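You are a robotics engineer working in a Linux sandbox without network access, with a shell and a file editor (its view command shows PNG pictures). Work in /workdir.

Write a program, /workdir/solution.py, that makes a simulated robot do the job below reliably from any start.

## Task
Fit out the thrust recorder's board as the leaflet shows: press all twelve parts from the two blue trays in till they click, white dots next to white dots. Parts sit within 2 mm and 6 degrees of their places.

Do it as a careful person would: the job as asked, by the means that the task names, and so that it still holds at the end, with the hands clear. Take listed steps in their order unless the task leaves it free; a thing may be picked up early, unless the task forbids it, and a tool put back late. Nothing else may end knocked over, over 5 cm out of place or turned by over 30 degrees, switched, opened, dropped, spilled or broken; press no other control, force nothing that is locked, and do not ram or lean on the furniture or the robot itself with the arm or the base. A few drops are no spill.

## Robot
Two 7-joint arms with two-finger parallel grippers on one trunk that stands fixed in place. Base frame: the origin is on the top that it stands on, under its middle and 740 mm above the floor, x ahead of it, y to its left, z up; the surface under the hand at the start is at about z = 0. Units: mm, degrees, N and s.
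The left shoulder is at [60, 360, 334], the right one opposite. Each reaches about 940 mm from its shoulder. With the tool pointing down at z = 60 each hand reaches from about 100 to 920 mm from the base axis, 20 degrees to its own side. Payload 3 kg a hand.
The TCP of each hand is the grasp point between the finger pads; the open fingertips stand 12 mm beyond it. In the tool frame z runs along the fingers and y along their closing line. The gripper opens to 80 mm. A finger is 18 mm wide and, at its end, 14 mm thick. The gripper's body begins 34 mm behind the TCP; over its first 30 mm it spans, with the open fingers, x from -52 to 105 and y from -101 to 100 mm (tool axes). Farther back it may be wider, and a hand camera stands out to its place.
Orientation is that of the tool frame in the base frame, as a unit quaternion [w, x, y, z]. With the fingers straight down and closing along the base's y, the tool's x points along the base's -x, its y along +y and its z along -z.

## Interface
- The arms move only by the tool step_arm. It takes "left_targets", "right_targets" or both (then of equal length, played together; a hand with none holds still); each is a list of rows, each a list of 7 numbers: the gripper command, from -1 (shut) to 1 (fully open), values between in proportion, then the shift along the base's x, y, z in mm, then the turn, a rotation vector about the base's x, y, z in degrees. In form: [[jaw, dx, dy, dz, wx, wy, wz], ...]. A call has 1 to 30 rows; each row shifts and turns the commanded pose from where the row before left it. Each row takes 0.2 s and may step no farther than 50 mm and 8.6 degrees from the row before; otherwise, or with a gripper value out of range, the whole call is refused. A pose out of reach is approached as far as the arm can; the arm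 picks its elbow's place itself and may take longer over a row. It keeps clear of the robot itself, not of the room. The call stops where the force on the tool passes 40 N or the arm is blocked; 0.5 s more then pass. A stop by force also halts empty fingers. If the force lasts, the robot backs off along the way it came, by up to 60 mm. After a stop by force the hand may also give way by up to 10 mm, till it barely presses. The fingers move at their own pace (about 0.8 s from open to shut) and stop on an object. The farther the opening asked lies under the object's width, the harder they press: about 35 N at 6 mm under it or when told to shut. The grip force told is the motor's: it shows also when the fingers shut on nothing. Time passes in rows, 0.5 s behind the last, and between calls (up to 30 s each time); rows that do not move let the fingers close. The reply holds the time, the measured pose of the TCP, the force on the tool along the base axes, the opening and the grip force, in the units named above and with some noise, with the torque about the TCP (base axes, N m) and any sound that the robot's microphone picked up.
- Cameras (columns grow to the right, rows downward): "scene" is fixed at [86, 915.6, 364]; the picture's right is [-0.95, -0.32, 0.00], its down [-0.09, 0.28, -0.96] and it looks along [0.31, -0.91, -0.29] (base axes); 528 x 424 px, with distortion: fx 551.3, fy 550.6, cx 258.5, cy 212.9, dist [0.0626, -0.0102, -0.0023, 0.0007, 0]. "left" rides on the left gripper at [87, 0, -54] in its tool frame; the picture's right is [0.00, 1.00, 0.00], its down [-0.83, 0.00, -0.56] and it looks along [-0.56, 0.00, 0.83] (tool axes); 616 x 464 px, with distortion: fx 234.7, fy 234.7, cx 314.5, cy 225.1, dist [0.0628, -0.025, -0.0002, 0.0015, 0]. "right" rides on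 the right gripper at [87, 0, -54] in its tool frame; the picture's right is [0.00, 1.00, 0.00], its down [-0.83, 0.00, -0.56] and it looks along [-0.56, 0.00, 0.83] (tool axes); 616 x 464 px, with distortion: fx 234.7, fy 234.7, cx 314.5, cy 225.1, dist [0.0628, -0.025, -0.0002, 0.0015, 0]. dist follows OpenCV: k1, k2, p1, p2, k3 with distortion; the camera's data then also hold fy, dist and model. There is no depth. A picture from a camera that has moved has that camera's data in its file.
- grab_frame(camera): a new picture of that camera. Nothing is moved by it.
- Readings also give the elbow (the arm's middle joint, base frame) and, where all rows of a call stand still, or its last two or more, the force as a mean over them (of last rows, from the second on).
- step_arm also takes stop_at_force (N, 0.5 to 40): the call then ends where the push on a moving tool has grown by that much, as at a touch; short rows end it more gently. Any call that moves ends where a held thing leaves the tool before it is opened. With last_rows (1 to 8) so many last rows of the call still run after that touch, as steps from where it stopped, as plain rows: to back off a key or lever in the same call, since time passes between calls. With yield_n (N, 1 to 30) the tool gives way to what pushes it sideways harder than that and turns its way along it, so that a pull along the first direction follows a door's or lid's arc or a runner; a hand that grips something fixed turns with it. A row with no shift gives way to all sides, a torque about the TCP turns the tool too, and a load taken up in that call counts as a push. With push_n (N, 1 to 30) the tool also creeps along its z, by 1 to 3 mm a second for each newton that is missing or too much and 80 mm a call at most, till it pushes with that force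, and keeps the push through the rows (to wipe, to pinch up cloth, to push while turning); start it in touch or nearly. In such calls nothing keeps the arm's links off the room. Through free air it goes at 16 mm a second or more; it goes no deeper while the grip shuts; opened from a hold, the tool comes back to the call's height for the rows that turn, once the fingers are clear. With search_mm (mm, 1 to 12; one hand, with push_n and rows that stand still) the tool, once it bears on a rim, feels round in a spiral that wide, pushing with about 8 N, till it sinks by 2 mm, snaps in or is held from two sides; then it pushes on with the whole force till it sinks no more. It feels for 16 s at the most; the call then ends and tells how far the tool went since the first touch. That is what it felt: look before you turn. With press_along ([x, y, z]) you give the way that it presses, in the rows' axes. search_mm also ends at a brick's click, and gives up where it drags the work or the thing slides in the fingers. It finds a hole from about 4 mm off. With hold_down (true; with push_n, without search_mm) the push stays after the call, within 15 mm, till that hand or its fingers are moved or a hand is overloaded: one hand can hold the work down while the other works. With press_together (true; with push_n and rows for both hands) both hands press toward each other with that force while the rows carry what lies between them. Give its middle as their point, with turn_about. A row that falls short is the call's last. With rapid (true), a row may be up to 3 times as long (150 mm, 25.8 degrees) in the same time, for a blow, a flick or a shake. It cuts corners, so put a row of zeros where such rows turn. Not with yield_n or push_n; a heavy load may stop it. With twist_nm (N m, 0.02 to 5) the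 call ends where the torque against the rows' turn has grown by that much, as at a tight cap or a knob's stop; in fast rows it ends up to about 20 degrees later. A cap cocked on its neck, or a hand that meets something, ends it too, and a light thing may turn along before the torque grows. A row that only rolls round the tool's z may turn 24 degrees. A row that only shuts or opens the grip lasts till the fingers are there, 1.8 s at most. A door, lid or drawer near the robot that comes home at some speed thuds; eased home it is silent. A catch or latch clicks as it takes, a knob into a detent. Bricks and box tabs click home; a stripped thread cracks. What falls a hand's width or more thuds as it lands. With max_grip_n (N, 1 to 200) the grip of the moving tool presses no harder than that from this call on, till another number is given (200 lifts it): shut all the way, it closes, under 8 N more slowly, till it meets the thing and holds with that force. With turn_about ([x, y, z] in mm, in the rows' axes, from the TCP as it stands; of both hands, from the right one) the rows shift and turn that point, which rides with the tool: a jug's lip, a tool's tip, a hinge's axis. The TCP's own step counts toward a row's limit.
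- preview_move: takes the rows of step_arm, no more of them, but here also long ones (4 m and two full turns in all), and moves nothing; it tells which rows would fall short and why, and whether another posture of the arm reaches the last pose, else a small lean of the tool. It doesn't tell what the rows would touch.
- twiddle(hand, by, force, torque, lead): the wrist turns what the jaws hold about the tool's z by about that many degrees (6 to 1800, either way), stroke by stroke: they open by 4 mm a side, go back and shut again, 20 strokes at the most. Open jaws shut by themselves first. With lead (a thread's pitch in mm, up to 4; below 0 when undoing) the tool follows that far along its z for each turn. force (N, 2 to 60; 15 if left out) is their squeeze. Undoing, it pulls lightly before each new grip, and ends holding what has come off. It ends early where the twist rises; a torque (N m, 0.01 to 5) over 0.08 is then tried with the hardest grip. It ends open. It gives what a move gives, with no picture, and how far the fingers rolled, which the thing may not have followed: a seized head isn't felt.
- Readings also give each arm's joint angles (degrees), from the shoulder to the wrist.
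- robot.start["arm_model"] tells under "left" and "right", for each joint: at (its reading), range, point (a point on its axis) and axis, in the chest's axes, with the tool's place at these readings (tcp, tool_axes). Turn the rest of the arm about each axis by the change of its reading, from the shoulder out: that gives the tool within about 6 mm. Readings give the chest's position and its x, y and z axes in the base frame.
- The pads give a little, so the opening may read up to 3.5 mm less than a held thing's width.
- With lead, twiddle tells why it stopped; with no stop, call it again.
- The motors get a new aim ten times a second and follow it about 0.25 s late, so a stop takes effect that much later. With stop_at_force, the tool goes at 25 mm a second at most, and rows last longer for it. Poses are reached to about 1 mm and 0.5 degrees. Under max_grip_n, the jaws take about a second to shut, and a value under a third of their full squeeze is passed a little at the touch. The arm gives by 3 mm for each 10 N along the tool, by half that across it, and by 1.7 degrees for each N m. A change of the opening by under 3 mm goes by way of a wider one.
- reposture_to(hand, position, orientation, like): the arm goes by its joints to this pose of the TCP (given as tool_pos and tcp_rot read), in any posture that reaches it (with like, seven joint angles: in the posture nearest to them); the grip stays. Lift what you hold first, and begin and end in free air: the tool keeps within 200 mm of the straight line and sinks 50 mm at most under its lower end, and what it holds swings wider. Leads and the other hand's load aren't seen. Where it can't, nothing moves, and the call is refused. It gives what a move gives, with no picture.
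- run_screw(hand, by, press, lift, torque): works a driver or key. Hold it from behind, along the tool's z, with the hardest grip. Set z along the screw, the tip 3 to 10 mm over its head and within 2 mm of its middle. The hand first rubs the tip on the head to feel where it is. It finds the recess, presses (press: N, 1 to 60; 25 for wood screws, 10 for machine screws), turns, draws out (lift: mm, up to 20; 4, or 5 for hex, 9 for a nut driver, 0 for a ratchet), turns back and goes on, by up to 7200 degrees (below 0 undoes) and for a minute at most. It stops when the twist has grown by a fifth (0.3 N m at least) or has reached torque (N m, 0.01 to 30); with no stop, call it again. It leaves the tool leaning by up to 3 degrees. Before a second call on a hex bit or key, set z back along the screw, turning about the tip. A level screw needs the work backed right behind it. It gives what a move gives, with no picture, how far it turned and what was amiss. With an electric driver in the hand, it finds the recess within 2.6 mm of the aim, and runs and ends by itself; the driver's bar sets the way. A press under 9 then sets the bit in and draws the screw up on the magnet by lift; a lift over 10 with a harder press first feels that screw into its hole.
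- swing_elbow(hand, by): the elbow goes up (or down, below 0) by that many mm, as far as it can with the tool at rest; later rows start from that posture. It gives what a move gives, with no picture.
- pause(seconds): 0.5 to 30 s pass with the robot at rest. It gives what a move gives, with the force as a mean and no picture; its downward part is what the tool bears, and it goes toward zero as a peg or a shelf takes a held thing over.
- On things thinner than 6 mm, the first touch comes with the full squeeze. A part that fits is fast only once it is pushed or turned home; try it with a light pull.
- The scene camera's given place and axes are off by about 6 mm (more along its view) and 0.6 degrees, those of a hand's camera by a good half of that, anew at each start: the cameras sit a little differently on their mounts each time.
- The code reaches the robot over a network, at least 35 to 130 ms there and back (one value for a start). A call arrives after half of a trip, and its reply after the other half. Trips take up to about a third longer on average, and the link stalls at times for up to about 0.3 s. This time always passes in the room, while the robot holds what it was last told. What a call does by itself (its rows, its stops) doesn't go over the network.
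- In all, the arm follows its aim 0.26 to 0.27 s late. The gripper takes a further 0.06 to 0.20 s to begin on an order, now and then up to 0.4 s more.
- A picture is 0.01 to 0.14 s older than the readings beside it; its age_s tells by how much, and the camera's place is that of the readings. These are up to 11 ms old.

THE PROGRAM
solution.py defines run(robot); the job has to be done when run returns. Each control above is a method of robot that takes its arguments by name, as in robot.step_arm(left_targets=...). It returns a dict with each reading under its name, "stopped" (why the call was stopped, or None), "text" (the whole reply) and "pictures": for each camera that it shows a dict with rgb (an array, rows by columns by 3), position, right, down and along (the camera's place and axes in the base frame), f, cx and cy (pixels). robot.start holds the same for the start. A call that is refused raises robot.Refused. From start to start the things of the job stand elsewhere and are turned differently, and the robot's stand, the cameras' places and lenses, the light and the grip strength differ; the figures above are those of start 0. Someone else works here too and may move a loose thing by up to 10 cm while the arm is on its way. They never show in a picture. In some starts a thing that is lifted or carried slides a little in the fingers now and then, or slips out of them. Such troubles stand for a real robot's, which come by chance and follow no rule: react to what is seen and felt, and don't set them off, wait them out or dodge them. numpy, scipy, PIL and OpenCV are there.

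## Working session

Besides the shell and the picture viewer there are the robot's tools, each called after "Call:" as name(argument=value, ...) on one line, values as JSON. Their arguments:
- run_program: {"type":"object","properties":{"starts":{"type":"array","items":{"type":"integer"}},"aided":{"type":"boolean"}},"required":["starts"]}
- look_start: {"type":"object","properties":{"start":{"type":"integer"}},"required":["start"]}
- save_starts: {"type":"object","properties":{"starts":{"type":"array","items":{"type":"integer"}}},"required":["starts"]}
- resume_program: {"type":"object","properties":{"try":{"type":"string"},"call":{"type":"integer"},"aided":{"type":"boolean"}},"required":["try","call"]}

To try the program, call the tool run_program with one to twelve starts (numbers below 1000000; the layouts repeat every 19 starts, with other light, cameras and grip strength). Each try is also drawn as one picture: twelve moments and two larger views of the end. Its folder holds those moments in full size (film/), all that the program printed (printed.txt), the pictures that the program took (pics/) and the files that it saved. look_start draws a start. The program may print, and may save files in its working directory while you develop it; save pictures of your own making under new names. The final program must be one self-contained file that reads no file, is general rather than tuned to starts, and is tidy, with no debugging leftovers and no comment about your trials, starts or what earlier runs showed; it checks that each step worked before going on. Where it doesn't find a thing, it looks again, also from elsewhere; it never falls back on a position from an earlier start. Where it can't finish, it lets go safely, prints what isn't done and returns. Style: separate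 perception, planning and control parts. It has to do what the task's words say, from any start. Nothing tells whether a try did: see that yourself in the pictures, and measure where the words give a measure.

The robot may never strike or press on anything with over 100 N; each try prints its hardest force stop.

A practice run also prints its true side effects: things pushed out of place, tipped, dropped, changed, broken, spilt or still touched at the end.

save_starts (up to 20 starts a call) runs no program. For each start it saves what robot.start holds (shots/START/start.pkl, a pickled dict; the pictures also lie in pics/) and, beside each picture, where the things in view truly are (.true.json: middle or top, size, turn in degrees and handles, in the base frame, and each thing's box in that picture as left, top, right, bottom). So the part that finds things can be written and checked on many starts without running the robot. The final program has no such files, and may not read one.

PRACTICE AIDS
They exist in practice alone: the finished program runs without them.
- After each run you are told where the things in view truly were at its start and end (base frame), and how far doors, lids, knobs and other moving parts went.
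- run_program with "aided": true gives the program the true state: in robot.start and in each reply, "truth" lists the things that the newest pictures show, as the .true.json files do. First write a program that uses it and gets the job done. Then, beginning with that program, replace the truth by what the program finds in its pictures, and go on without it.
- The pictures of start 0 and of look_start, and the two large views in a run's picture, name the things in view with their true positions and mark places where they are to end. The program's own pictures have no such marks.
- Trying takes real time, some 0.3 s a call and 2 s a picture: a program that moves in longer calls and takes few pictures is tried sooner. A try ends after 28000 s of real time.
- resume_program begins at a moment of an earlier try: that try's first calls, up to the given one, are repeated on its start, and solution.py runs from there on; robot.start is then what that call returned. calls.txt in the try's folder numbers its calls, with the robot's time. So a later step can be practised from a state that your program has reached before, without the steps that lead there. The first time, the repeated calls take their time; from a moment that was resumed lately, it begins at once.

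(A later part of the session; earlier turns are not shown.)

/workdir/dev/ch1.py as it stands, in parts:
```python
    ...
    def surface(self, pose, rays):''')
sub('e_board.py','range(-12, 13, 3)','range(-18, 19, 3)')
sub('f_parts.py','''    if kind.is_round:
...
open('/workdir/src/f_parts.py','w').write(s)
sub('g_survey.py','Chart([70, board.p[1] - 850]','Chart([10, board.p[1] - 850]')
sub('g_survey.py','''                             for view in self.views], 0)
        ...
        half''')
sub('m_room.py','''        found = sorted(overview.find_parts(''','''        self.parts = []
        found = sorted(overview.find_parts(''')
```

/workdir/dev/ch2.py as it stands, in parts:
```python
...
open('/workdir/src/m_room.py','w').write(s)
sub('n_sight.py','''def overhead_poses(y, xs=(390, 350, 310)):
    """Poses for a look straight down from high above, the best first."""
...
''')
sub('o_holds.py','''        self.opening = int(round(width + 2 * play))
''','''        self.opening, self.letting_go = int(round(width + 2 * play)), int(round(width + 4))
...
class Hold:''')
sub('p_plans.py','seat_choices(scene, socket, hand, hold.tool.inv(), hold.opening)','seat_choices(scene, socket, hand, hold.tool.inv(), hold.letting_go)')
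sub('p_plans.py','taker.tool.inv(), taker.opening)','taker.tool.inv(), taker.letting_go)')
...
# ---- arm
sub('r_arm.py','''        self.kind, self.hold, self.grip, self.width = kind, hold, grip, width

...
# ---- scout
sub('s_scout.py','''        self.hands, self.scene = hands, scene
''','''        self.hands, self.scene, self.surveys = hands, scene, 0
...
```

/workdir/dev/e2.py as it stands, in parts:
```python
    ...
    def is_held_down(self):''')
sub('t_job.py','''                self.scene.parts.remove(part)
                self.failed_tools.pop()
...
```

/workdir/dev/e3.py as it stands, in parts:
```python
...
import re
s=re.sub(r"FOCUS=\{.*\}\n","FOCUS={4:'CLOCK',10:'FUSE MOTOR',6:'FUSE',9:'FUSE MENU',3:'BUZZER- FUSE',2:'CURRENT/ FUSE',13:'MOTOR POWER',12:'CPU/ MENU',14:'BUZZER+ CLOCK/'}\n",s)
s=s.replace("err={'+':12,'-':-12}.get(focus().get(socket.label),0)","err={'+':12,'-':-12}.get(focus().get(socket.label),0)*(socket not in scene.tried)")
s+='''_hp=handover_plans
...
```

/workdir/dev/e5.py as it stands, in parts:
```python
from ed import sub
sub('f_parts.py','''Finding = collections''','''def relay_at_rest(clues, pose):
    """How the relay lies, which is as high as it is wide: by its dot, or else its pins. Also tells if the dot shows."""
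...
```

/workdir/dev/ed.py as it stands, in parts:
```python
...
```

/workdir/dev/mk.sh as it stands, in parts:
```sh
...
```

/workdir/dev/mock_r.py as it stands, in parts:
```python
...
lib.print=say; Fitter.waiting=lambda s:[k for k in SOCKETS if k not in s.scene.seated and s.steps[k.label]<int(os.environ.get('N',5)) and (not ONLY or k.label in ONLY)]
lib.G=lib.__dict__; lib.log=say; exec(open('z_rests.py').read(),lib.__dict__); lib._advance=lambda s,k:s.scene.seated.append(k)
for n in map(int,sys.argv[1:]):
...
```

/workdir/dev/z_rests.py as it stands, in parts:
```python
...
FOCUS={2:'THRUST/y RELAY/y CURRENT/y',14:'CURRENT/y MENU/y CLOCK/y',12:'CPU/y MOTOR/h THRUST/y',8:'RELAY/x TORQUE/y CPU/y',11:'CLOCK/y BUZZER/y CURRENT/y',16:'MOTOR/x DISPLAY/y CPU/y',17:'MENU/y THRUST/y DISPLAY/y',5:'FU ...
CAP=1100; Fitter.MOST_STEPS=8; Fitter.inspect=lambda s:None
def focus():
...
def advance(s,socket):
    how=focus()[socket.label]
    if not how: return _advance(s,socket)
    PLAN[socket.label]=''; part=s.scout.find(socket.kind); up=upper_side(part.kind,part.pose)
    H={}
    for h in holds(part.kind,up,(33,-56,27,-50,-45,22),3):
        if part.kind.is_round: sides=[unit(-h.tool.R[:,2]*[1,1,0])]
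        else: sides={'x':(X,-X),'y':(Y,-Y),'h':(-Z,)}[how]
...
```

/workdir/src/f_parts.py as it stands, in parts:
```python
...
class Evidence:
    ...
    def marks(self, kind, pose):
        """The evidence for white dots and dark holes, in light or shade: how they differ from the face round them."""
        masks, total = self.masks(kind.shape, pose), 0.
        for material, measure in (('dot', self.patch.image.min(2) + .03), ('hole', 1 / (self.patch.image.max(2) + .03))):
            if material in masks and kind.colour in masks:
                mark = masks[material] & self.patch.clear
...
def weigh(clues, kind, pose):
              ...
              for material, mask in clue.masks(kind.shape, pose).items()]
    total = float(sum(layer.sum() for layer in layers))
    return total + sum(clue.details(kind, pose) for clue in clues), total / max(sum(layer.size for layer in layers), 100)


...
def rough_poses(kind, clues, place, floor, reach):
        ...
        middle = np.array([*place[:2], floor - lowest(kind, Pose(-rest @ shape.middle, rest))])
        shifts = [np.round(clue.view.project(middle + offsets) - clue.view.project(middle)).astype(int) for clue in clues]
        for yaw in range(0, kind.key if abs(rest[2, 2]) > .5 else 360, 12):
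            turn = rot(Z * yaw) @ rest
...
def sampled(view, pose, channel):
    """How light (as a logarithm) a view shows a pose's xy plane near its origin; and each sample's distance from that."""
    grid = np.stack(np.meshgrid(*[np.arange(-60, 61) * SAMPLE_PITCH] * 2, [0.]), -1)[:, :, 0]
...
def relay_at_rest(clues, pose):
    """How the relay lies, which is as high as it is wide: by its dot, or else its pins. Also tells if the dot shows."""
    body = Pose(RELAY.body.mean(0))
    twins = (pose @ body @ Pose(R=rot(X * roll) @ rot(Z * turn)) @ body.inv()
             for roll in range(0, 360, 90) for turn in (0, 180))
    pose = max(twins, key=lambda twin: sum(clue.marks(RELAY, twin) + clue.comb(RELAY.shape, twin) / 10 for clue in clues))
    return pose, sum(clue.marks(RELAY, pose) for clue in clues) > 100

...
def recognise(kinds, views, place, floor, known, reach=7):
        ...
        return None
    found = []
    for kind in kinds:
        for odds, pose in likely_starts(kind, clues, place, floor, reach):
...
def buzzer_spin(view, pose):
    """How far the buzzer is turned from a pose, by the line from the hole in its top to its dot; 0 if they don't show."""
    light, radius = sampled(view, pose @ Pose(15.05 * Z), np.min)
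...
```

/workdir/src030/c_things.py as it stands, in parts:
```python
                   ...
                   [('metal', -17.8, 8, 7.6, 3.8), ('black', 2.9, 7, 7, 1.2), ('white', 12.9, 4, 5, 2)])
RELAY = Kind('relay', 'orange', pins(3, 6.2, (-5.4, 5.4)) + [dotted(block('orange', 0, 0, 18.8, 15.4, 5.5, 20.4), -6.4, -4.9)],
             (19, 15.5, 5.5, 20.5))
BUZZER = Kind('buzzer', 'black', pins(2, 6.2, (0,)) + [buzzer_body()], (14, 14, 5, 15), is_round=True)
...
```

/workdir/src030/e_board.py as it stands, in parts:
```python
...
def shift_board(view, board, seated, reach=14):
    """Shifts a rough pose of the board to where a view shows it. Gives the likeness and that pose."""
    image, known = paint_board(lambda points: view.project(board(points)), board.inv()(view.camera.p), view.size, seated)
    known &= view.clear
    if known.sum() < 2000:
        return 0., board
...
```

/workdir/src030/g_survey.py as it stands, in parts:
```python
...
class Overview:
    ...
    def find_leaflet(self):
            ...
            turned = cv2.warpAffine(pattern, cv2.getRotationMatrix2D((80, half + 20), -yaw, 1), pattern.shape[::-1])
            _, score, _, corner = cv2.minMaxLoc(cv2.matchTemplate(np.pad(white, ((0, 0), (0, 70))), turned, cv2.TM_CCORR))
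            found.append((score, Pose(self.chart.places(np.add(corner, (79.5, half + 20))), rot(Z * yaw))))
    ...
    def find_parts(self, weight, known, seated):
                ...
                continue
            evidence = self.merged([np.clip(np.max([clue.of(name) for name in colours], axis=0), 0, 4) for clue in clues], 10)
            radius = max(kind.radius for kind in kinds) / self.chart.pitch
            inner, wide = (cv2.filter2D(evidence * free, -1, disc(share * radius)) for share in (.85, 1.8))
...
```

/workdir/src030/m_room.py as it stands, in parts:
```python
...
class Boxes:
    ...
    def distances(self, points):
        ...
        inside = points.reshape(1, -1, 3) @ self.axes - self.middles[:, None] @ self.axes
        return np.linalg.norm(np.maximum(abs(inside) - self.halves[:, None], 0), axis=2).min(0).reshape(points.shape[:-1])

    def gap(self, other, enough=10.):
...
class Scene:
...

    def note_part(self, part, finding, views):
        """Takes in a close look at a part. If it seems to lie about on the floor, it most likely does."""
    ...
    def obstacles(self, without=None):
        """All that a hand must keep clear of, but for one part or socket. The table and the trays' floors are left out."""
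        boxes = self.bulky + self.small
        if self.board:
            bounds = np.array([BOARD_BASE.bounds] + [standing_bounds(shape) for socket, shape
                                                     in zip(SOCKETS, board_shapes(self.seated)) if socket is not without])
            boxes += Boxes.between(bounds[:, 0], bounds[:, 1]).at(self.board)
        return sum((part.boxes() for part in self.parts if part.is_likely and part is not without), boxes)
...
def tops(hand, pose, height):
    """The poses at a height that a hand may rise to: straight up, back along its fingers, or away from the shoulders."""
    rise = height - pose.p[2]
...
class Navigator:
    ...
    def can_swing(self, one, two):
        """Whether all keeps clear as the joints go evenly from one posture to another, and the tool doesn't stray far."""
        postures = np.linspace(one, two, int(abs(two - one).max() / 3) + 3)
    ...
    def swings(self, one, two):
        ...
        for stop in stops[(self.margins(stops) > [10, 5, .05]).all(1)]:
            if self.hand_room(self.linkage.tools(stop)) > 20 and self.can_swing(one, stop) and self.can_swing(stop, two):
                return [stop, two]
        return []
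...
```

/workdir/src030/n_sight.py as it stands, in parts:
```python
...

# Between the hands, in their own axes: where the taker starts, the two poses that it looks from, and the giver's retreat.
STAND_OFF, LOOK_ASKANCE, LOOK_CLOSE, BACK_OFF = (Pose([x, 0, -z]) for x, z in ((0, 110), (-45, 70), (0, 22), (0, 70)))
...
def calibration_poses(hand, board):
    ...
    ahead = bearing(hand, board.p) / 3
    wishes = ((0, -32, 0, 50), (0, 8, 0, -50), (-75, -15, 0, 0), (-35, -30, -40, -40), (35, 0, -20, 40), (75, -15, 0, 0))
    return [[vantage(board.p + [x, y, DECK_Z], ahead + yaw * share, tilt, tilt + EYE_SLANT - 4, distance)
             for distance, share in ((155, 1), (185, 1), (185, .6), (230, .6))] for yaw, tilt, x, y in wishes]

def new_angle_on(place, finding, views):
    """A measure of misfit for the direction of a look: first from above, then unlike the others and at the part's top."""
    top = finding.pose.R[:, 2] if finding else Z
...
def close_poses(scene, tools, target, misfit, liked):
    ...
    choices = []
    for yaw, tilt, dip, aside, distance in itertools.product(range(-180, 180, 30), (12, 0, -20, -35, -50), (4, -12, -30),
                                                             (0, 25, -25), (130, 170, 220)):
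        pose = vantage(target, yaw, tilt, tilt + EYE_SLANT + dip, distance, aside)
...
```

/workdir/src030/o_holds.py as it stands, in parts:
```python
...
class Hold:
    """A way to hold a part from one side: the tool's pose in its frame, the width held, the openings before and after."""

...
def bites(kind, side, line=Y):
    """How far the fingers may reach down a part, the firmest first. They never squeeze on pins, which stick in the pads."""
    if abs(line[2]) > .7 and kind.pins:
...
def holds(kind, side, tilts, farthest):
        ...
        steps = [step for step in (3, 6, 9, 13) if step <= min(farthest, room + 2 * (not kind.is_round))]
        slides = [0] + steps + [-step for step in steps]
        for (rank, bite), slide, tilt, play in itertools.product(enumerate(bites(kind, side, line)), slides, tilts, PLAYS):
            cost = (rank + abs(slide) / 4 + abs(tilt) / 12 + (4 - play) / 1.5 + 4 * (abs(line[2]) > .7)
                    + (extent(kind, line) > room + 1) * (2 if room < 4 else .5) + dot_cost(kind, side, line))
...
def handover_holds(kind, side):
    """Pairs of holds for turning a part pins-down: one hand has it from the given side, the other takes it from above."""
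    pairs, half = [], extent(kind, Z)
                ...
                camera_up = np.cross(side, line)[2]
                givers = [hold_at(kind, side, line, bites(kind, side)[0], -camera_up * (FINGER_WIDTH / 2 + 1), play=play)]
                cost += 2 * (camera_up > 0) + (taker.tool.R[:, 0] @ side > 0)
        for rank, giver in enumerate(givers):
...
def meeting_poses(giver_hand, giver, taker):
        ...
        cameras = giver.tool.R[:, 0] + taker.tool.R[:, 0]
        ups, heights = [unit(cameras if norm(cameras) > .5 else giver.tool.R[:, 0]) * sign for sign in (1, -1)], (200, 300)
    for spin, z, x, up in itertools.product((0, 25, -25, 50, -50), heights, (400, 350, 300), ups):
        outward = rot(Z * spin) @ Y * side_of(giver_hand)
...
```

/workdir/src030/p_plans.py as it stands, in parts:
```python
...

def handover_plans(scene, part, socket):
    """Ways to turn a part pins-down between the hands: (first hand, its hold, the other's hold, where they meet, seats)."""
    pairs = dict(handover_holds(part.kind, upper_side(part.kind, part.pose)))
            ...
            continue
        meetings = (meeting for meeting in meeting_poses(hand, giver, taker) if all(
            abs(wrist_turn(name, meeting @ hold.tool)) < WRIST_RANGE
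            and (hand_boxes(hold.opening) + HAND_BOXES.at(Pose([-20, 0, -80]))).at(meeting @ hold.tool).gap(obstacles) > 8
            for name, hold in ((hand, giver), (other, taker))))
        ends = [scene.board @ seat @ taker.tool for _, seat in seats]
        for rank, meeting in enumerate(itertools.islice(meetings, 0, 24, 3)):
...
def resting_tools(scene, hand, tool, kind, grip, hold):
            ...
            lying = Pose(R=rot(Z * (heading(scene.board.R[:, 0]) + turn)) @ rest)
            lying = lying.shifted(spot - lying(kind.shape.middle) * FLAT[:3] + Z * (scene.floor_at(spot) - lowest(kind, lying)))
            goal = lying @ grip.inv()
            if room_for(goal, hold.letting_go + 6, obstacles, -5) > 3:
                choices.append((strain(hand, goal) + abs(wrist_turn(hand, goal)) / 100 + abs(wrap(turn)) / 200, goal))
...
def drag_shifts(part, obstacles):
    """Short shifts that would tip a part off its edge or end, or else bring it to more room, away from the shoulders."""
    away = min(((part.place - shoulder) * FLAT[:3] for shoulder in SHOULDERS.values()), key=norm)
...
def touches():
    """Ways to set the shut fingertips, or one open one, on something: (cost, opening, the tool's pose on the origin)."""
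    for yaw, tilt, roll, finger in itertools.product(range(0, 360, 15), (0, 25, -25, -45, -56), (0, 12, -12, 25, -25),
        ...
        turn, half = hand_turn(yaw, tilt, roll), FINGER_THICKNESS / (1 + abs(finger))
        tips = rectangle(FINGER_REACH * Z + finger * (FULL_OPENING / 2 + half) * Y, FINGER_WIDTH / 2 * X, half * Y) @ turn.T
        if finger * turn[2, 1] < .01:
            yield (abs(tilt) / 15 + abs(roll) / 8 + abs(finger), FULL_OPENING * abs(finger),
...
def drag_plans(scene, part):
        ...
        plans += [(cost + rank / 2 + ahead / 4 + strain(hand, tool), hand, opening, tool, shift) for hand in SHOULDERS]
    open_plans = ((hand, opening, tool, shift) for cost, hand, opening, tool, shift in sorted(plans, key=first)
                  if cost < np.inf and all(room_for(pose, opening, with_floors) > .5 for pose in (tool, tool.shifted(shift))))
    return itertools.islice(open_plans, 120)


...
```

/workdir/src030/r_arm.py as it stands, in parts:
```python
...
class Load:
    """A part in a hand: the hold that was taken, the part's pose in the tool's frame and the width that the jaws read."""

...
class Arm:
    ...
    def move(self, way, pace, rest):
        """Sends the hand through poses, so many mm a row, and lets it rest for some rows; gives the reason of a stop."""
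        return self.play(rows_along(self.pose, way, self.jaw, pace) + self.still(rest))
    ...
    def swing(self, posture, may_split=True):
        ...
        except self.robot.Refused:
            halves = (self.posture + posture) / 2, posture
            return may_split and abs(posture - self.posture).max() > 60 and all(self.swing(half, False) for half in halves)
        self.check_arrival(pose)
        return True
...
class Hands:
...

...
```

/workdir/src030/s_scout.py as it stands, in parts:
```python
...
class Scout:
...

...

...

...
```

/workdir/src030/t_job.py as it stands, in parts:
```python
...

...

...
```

```bash
cd /workdir/dev; export OMP_NUM_THREADS=1; cat > e6.py <<'E'
from ed import sub
sub('c_things.py',"""pins(3, 6.2, (-5.4, 5.4)) + [dotted(block('orange', 0, 0, 18.8, 15.4, 5.5, 20.4), -6.4, -4.9)],
             (19, 15.5, 5.5, 20.5))""","""pins(3, 6.2, (-5.4, 5.4))
             + [dotted(block('orange', 0, 0, 18.8, 15.4, 5.5, 20.4), -6.4, -4.9)], (19, 15.5, 5.5, 20.5))""")
sub('e_board.py',"""    image, known = paint_board(lambda points: view.project(board(points)), board.inv()(view.camera.p), view.size, seated)
    known &= view.clear
    if""","""    eye = board.inv()(view.camera.p)
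    image, known = paint_board(lambda points: view.project(board(points)), eye, view.size, seated)
    known &= view.clear
    if""")
sub('g_survey.py',"""        found = []
        for yaw in np.arange(-25""","""        found, white = [], np.pad(white, ((0, 0), (0, 70)))
        for yaw in np.arange(-25""")
sub('g_survey.py',"matchTemplate(np.pad(white, ((0, 0), (0, 70))), turned","matchTemplate(white, turned")
sub('g_survey.py',"""            evidence = self.merged([np.clip(np.max([clue.of(name) for name in colours], axis=0), 0, 4) for clue in clues], 10)
""","""            odds = [np.max([clue.of(name) for name in colours], axis=0).clip(0, 4) for clue in clues]
            evidence = self.merged(odds, 10)
""")
sub('f_parts.py',"""        masks, total = self.masks(kind.shape, pose), 0.
        for material, measure in (('dot', self.patch.image.min(2) + .03), ('hole', 1 / (self.patch.image.max(2) + .03))):
""","""        masks, image, total = self.masks(kind.shape, pose), self.patch.image, 0.
        for material, measure in (('dot', image.min(2) + .03), ('hole', 1 / (image.max(2) + .03))):
""")
sub('f_parts.py',"""    total = float(sum(layer.sum() for layer in layers))
    return total + sum(clue.details(kind, pose) for clue in clues), total / max(sum(layer.size for layer in layers), 100)
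""","""    total, count = float(sum(layer.sum() for layer in layers)), sum(layer.size for layer in layers)
    return total + sum(clue.details(kind, pose) for clue in clues), total / max(count, 100)
""")
sub('f_parts.py',"clue.view.project(middle)).astype(int) for clue in clues]","clue.view.project(middle)).astype(int)\n                  for clue in clues]")
sub('f_parts.py',"How light (as a logarithm) a view shows a pose's xy plane near its origin; and each sample's distance from that.","How light (as a logarithm) a view shows a pose's xy plane; and each sample's distance from the origin.")
sub('f_parts.py',"""    body = Pose(RELAY.body.mean(0))
    twins = (pose @ body @ Pose(R=rot(X * roll) @ rot(Z * turn)) @ body.inv()
             for roll in range(0, 360, 90) for turn in (0, 180))
    pose = max(twins, key=lambda twin: sum(clue.marks(RELAY, twin) + clue.comb(RELAY.shape, twin) / 10 for clue in clues))
""","""    def evidence(twin):
        return sum(clue.marks(RELAY, twin) + clue.comb(RELAY.shape, twin) / 10 for clue in clues)

    body = Pose(RELAY.body.mean(0))
    pose = max((pose @ body @ Pose(R=rot(X * roll) @ rot(Z * turn)) @ body.inv()
                for roll in range(0, 360, 90) for turn in (0, 180)), key=evidence)
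""")
sub('f_parts.py',"How far the buzzer is turned from a pose, by the line from the hole in its top to its dot; 0 if they don't show.","How far the buzzer is turned from a pose, by the line from its sound hole to its dot; 0 if they don't show.")
sub('r_arm.py',"the hold that was taken, the part's pose in the tool's frame and the width that the jaws read.","the hold that was taken, the part's pose in the tool's frame and the jaws' opening.")
sub('r_arm.py',"and lets it rest for some rows; gives the reason of a stop.","and rests it for some rows; gives the reason of a stop.")
sub('r_arm.py',"""            halves = (self.posture + posture) / 2, posture
            return may_split and abs(posture - self.posture).max() > 60 and all(self.swing(half, False) for half in halves)
""","""            halves, is_long = ((self.posture + posture) / 2, posture), abs(posture - self.posture).max() > 60
            return may_split and is_long and all(self.swing(half, False) for half in halves)
""")
sub('r_arm.py',"once the other arm is out of its way.","once the other arm is parked.")
sub('r_arm.py',"""        if min(norm(goal.p - arm.pose.p) for goal in goals) > 40 and not any(self.try_travel(arm, goal) for goal in goals):
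""","""        is_parked = min(norm(goal.p - arm.pose.p) for goal in goals) <= 40
        if not is_parked and not any(self.try_travel(arm, goal) for goal in goals):
""")
sub('m_room.py',"""        return np.linalg.norm(np.maximum(abs(inside) - self.halves[:, None], 0), axis=2).min(0).reshape(points.shape[:-1])
""","""        beyond = np.maximum(abs(inside) - self.halves[:, None], 0)
        return np.linalg.norm(beyond, axis=2).min(0).reshape(points.shape[:-1])
""")
sub('m_room.py',"All that a hand must keep clear of, but for one part or socket. The table and the trays' floors are left out.","All that a hand must keep clear of, but for one part or socket, the table and the trays' floors.")
sub('m_room.py',"""            bounds = np.array([BOARD_BASE.bounds] + [standing_bounds(shape) for socket, shape
                                                     in zip(SOCKETS, board_shapes(self.seated)) if socket is not without])
""","""            shapes = [shape for socket, shape in zip(SOCKETS, board_shapes(self.seated)) if socket is not without]
            bounds = np.array([BOARD_BASE.bounds] + [standing_bounds(shape) for shape in shapes])
""")
sub('m_room.py',"The poses at a height that a hand may rise to: straight up, back along its fingers, or away from the shoulders.","The poses at a height that a hand may rise to: straight up, back along its fingers, away from the shoulders.")
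sub('m_room.py',"Whether all keeps clear as the joints go evenly from one posture to another, and the tool doesn't stray far.","Whether all keeps clear as the joints go evenly from one posture to another, and the tool strays little.")
sub('m_room.py',"""            if self.hand_room(self.linkage.tools(stop)) > 20 and self.can_swing(one, stop) and self.can_swing(stop, two):
""","""            is_roomy = self.hand_room(self.linkage.tools(stop)) > 20
            if is_roomy and self.can_swing(one, stop) and self.can_swing(stop, two):
""")
sub('n_sight.py',"# Between the hands, in their own axes: where the taker starts, the two poses that it looks from, and the giver's retreat.","# Between the hands, in their own axes: the taker's start, the two poses that it looks from, and the giver's retreat.")
sub('n_sight.py',"""    return [[vantage(board.p + [x, y, DECK_Z], ahead + yaw * share, tilt, tilt + EYE_SLANT - 4, distance)
             for distance, share in ((155, 1), (185, 1), (185, .6), (230, .6))] for yaw, tilt, x, y in wishes]""","""    return [[vantage(board.p + [x, y, DECK_Z], ahead + yaw * share, tilt, tilt + EYE_SLANT - 4, distance)
             for distance, share in ((155, 1), (185, 1), (185, .6), (230, .6))] for yaw, tilt, x, y in wishes]""")
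sub('n_sight.py',"(-75, -15, 0, 0), (-35, -30, -40, -40),","(-75, -15, 0, 0),\n              (-35, -30, -40, -40),")
sub('n_sight.py',"A measure of misfit for the direction of a look: first from above, then unlike the others and at the part's top.","A measure of misfit for a look's direction: first from above, then unlike the others and at the part's top.")
sub('n_sight.py',"""    for yaw, tilt, dip, aside, distance in itertools.product(range(-180, 180, 30), (12, 0, -20, -35, -50), (4, -12, -30),
                                                             (0, 25, -25), (130, 170, 220)):""","""    for yaw, tilt, dip, aside, distance in itertools.product(range(-180, 180, 30), (12, 0, -20, -35, -50),
                                                             (4, -12, -30), (0, 25, -25), (130, 170, 220)):""")
sub('o_holds.py',"A way to hold a part from one side: the tool's pose in its frame, the width held, the openings before and after.","A hold on a part from one side: the tool's pose in its frame, the width held, the openings before and after.")
sub('o_holds.py',"How far the fingers may reach down a part, the firmest first. They never squeeze on pins, which stick in the pads.","How far the fingers may reach down a part, the firmest first. They keep off pins, which stick in the pads.")
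sub('o_holds.py',"""        slides = [0] + steps + [-step for step in steps]
        for (rank, bite), slide, tilt, play in itertools.product(enumerate(bites(kind, side, line)), slides, tilts, PLAYS):
""","""        depths, slides = enumerate(bites(kind, side, line)), [0] + steps + [-step for step in steps]
        for (rank, bite), slide, tilt, play in itertools.product(depths, slides, tilts, PLAYS):
""")
sub('o_holds.py',"Pairs of holds for turning a part pins-down: one hand has it from the given side, the other takes it from above.","Pairs of holds for turning a part pins-down: one hand has it from the given side, the other takes its top.")
sub('o_holds.py',"""                givers = [hold_at(kind, side, line, bites(kind, side)[0], -camera_up * (FINGER_WIDTH / 2 + 1), play=play)]
""","""                slide = -camera_up * (FINGER_WIDTH / 2 + 1)
                givers = [hold_at(kind, side, line, bites(kind, side)[0], slide, play=play)]
""")
sub('o_holds.py',"""        ups, heights = [unit(cameras if norm(cameras) > .5 else giver.tool.R[:, 0]) * sign for sign in (1, -1)], (200, 300)
""","""        aside = unit(cameras if norm(cameras) > .5 else giver.tool.R[:, 0])
        ups, heights = [aside, -aside], (200, 300)
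""")
sub('p_plans.py',"Ways to turn a part pins-down between the hands: (first hand, its hold, the other's hold, where they meet, seats).","Ways to turn a part pins-down between the hands: (first hand, its hold, the other's, where they meet, seats).")
sub('p_plans.py',"""        meetings = (meeting for meeting in meeting_poses(hand, giver, taker) if all(
            abs(wrist_turn(name, meeting @ hold.tool)) < WRIST_RANGE
            and (hand_boxes(hold.opening) + HAND_BOXES.at(Pose([-20, 0, -80]))).at(meeting @ hold.tool).gap(obstacles) > 8
            for name, hold in ((hand, giver), (other, taker))))
""","""        meetings = (meeting for meeting in meeting_poses(hand, giver, taker)
                    if can_meet(hand, giver, meeting, obstacles) and can_meet(other, taker, meeting, obstacles))
""")
sub('p_plans.py',"""def handover_plans(""",'''def can_meet(hand, hold, meeting, obstacles):
    """Whether a hand's wrist turns far enough to hold a part at a pose in mid-air, and it has room to draw back."""
    tool, sweep = meeting @ hold.tool, hand_boxes(hold.opening) + HAND_BOXES.at(Pose([-20, 0, -80]))
    return abs(wrist_turn(hand, tool)) < WRIST_RANGE and sweep.at(tool).gap(obstacles) > 8


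def handover_plans(''')
sub('p_plans.py',"""            lying = lying.shifted(spot - lying(kind.shape.middle) * FLAT[:3] + Z * (scene.floor_at(spot) - lowest(kind, lying)))
            goal = lying @ grip.inv()
""","""            rise = scene.floor_at(spot) - lowest(kind, lying)
            goal = lying.shifted(spot - lying(kind.shape.middle) * FLAT[:3] + rise * Z) @ grip.inv()
""")
sub('p_plans.py',"Short shifts that would tip a part off its edge or end, or else bring it to more room, away from the shoulders.","Short shifts that would tip a part off its edge or end, or bring it to more room, away from the shoulders.")
sub('p_plans.py',"(cost, opening, the tool's pose on the origin).","(cost, opening, the pose on the origin).")
sub('p_plans.py',"""        tips = rectangle(FINGER_REACH * Z + finger * (FULL_OPENING / 2 + half) * Y, FINGER_WIDTH / 2 * X, half * Y) @ turn.T
""","""        middle = FINGER_REACH * Z + finger * (FULL_OPENING / 2 + half) * Y
        tips = rectangle(middle, FINGER_WIDTH / 2 * X, half * Y) @ turn.T
""")
sub('p_plans.py',"""    open_plans = ((hand, opening, tool, shift) for cost, hand, opening, tool, shift in sorted(plans, key=first)
                  if cost < np.inf and all(room_for(pose, opening, with_floors) > .5 for pose in (tool, tool.shifted(shift))))
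""","""    open_plans = ((hand, opening, tool, shift) for cost, hand, opening, tool, shift in sorted(plans, key=first)
                  if cost < np.inf
                  and all(room_for(pose, opening, with_floors) > .5 for pose in (tool, tool.shifted(shift))))
""")
sub('s_scout.py',"Views from above places (y, x): first by the hand that is at work, then by the other; each from the middle out.","Views from above places (y, x): first by the hand at work, then by the other; each from the middle out.")
sub('s_scout.py',"A close view of a place, from the direction with the least misfit that one of the hands can manage; or None.","A close view of a place, from the direction with the least misfit that a hand can manage; or None.")
sub('s_scout.py',"""            views = [view for poses in calibration_poses(hand, self.scene.board) for view in self.view_from(hand, poses)]
""","""            views = self.views_round_board(hand)
""")
sub('s_scout.py',"""        views = [view for poses in calibration_poses(hand, self.scene.board)[:2] for view in self.view_from(hand, poses)]
        return [self.plain(view) for view in views if self.follow_board(view)]
""","""        return [self.plain(view) for view in self.views_round_board(hand, 2) if self.follow_board(view)]
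""")
sub('s_scout.py',"""    def plain(self, view):
""",'''    def views_round_board(self, hand, count=None):
        """Close views of the board from all sides, or from so many."""
        sides = calibration_poses(hand, self.scene.board)[:count]
        return [view for poses in sides for view in self.view_from(hand, poses)]

    def plain(self, view):
''')
sub('s_scout.py',"""        is_there = likeness > (self.LEAST_LIKENESS if norm(self.scene.board.twist_to(board)) < 3 else self.SURE_LIKENESS)
""","""        has_moved = norm(self.scene.board.twist_to(board)) >= 3
        is_there = likeness > (self.SURE_LIKENESS if has_moved else self.LEAST_LIKENESS)
""")
sub('s_scout.py',"A loose part of a kind, looked at closely. If none is where the survey had one, the table is surveyed anew.","A loose part of a kind, seen closely. If none is where the survey had one, the table is surveyed anew.")
sub('s_scout.py',"""            if other in self.scene.parts and other.pose is None and other.is_likely and other.boxes().gap(part.boxes(), 30) < 25:
""","""            if self.scene.wants_a_look(other) and other.boxes().gap(part.boxes(), 30) < 25:
""")
sub('s_scout.py',"""            if other in scene.parts and other.pose is None and other.is_likely and norm(other.place - part.place) < 70:
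""","""            if scene.wants_a_look(other) and norm(other.place - part.place) < 70:
""")
sub('m_room.py',"""    def note_part(self""",'''    def wants_a_look(self, part):
        """Whether a part is likely there, but has only been seen from afar."""
        return part in self.parts and part.pose is None and part.is_likely

    def note_part(self''')
sub('s_scout.py',"Finds what a part is and how it lies, and the same for its neighbours. If nothing is there, it is struck off.","Finds what a part is and how it lies, and so for its neighbours. If nothing is there, it is struck off.")
sub('s_scout.py',"""            taken, hands = taken + [view], [view.hand]
            better = recognise(part.kinds, views + [view], place, scene.floor_at(place), scene.known(part), 7 if finding else 10)
""","""            taken, hands, reach = taken + [view], [view.hand], 7 if finding else 10
            better = recognise(part.kinds, views + [view], place, scene.floor_at(place), scene.known(part), reach)
""")
sub('s_scout.py',"Takes a hand to just short of a pose at which it can take a part from the other. Gives two views on the way.","Takes a hand to just short of where it can take a part from the other. Gives two views on the way.")
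sub('t_job.py',"Lets go of a part in its socket and checks on it. The buzzer also goes in askew; then it must be taken anew.","Lets go of a part in its socket and checks on it. The buzzer also goes in askew; then it is taken anew.")
sub('t_job.py',"""        is_seen = has_clicked and socket.kind is KNOB or self.scout.sees_seated(arm.name, socket, views)
        if not (has_clicked and is_seen):
            clicks_now, height = self.push_home(arm, socket)
            is_felt = -1.8 < height < 1
            if (has_clicked or clicks_now) + (is_seen or is_felt and socket.kind is KNOB) + is_felt < 2:
                self.scene.seated.remove(socket)
                raise Setback(f'the {socket.kind.name} has not stayed in its socket')
""","""        is_knob = socket.kind is KNOB
        if has_clicked and is_knob:
            return
        is_seen = self.scout.sees_seated(arm.name, socket, views)
        if has_clicked and is_seen:
            return
        clicks_now, height = self.push_home(arm, socket)
        is_felt = -1.8 < height < 1
        signs = (has_clicked or clicks_now, is_seen or (is_knob and is_felt), is_felt)
        if sum(map(bool, signs)) < 2:
            self.scene.seated.remove(socket)
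            raise Setback(f'the {socket.kind.name} has not stayed in its socket')
""")
sub('t_job.py',"The knob is bright metal on bright metal and is not to be pressed without need, so its click is enough.","The knob is bright metal on bright metal and is not to be pressed without need, so it need not be seen.")
E
python3 e6.py; cd ..; awk 'length>120{print FILENAME":"FNR":"length}' src/*.py; cd dev; python3 mock.py 3 10 2>&1 | tail -5
```

```text
3 t629 cpu14 step317 swing104 pv146 pvno0 no0 look67 wall99 awk6.6 | moved fuse r t33 | all twelve parts are in
10 t669 cpu13 step348 swing96 pv157 pvno0 no0 look71 wall99 awk5.0 | moved ampl r t45 | moved term l t0 | all twelve parts are in
```

```bash
cd /workdir/dev; export OMP_NUM_THREADS=1; cat > e5.py <<'E'
from ed import sub
import re
s=open('z_rests.py').read()
s=re.sub(r"FOCUS=\{.*\}\n","FOCUS={14:'MENU/y',17:'MENU/yh',2:'RELAY/y MENU/my',12:'MENU/my',8:'MENU/myh',11:'BUZZER/my MENU/y',16:'MENU/my RELAY/my',5:'MENU/myh',7:'MENU/my FUSE/mh',13:'MENU/my',15:'RELAY/myh MENU/y',10:'RELAY/yh MENU/my'}\n",s)
s=s.replace("how=focus()[socket.label]\n","how=focus()[socket.label][:1]\n").replace("PLAN[socket.label]='';","PLAN[socket.label]=PLAN[socket.label][1:];").replace("    H={}\n","    if how=='m': log('MOVE',s.try_moving(part,socket)); return\n    H={}\n").replace("if part.kind.is_round: sides","if part.kind.is_round and how!='h': sides").replace("CAP=1100; Fitter.MOST_STEPS=8","CAP=900; Fitter.MOST_STEPS=10")
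open('z_rests.py','w').write(s)
E
python3 e5.py; (V= python3 mock_r.py 14 17 2 12 8 11 > m1.txt 2>&1 & V= python3 mock_r.py 16 5 7 13 15 10 > m2.txt 2>&1; wait); cut -d'|' -f2- m1.txt m2.txt | cut -c1-260
```

```text
 ODD REST MENU y 0 | all twelve parts are in
 ODD REST MENU y 0 | MENU: no knob is to be seen | all twelve parts are in
 ODD REST RELAY y 1 | moved knob r t0 | MOVE True | ODD REST MENU y 1 | all twelve parts are in
 moved knob l t0 | MOVE True | ODD REST MENU y 0 | all twelve parts are in
 moved knob r t0 | MOVE True | ODD REST MENU y 0 | MENU: no knob is to be seen | all twelve parts are in
 moved buzz l t0 | MOVE True | ODD REST BUZZER y 0 | ODD REST MENU y 0 | all twelve parts are in
 moved knob r t0 | MOVE True x2 | ODD REST MENU y 4 | moved rela r t0 | ODD REST RELAY y 5 | all twelve parts are in
 moved knob r t0 | MOVE True | ODD REST MENU y 4 | MENU: no knob is to be seen | all twelve parts are in
 moved knob l t12 | MOVE True x2 | ODD REST MENU y 0 | moved fuse r t0 | NO ODD REST FUSE 0 | all twelve parts are in
 moved knob r t0 | MOVE True | NO ODD REST MENU 2592 | all twelve parts are in
 moved rela r t0 | MOVE True | ODD REST RELAY y 5 | RELAY: no relay is to be seen | ODD REST MENU y 4 | all twelve parts are in
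 ODD REST RELAY y 0 | RELAY: no relay is to be seen | moved knob r t0 | MOVE True | ODD REST MENU y 0 | all twelve parts are in
```

```bash
cd /workdir/dev; export OMP_NUM_THREADS=1; sed -i "s#13:'MENU/my'#0:'MENU/my BUZZER/myh'#" z_rests.py; python3 mock_r.py 0 | cut -d'|' -f2-; cd ..; dev/mk.sh dev/z_log.py dev/z_rests.py; df -h . | tail -1
```

```text
 moved knob l t0 | MOVE True x2 | ODD REST MENU y 0 | moved buzz r t12 | ODD REST BUZZER y 0 | BUZZER: no buzzer is to be seen | all twelve parts are in
3089 solution.py
/dev/vda        252G  5.5G   76G   7% /
```

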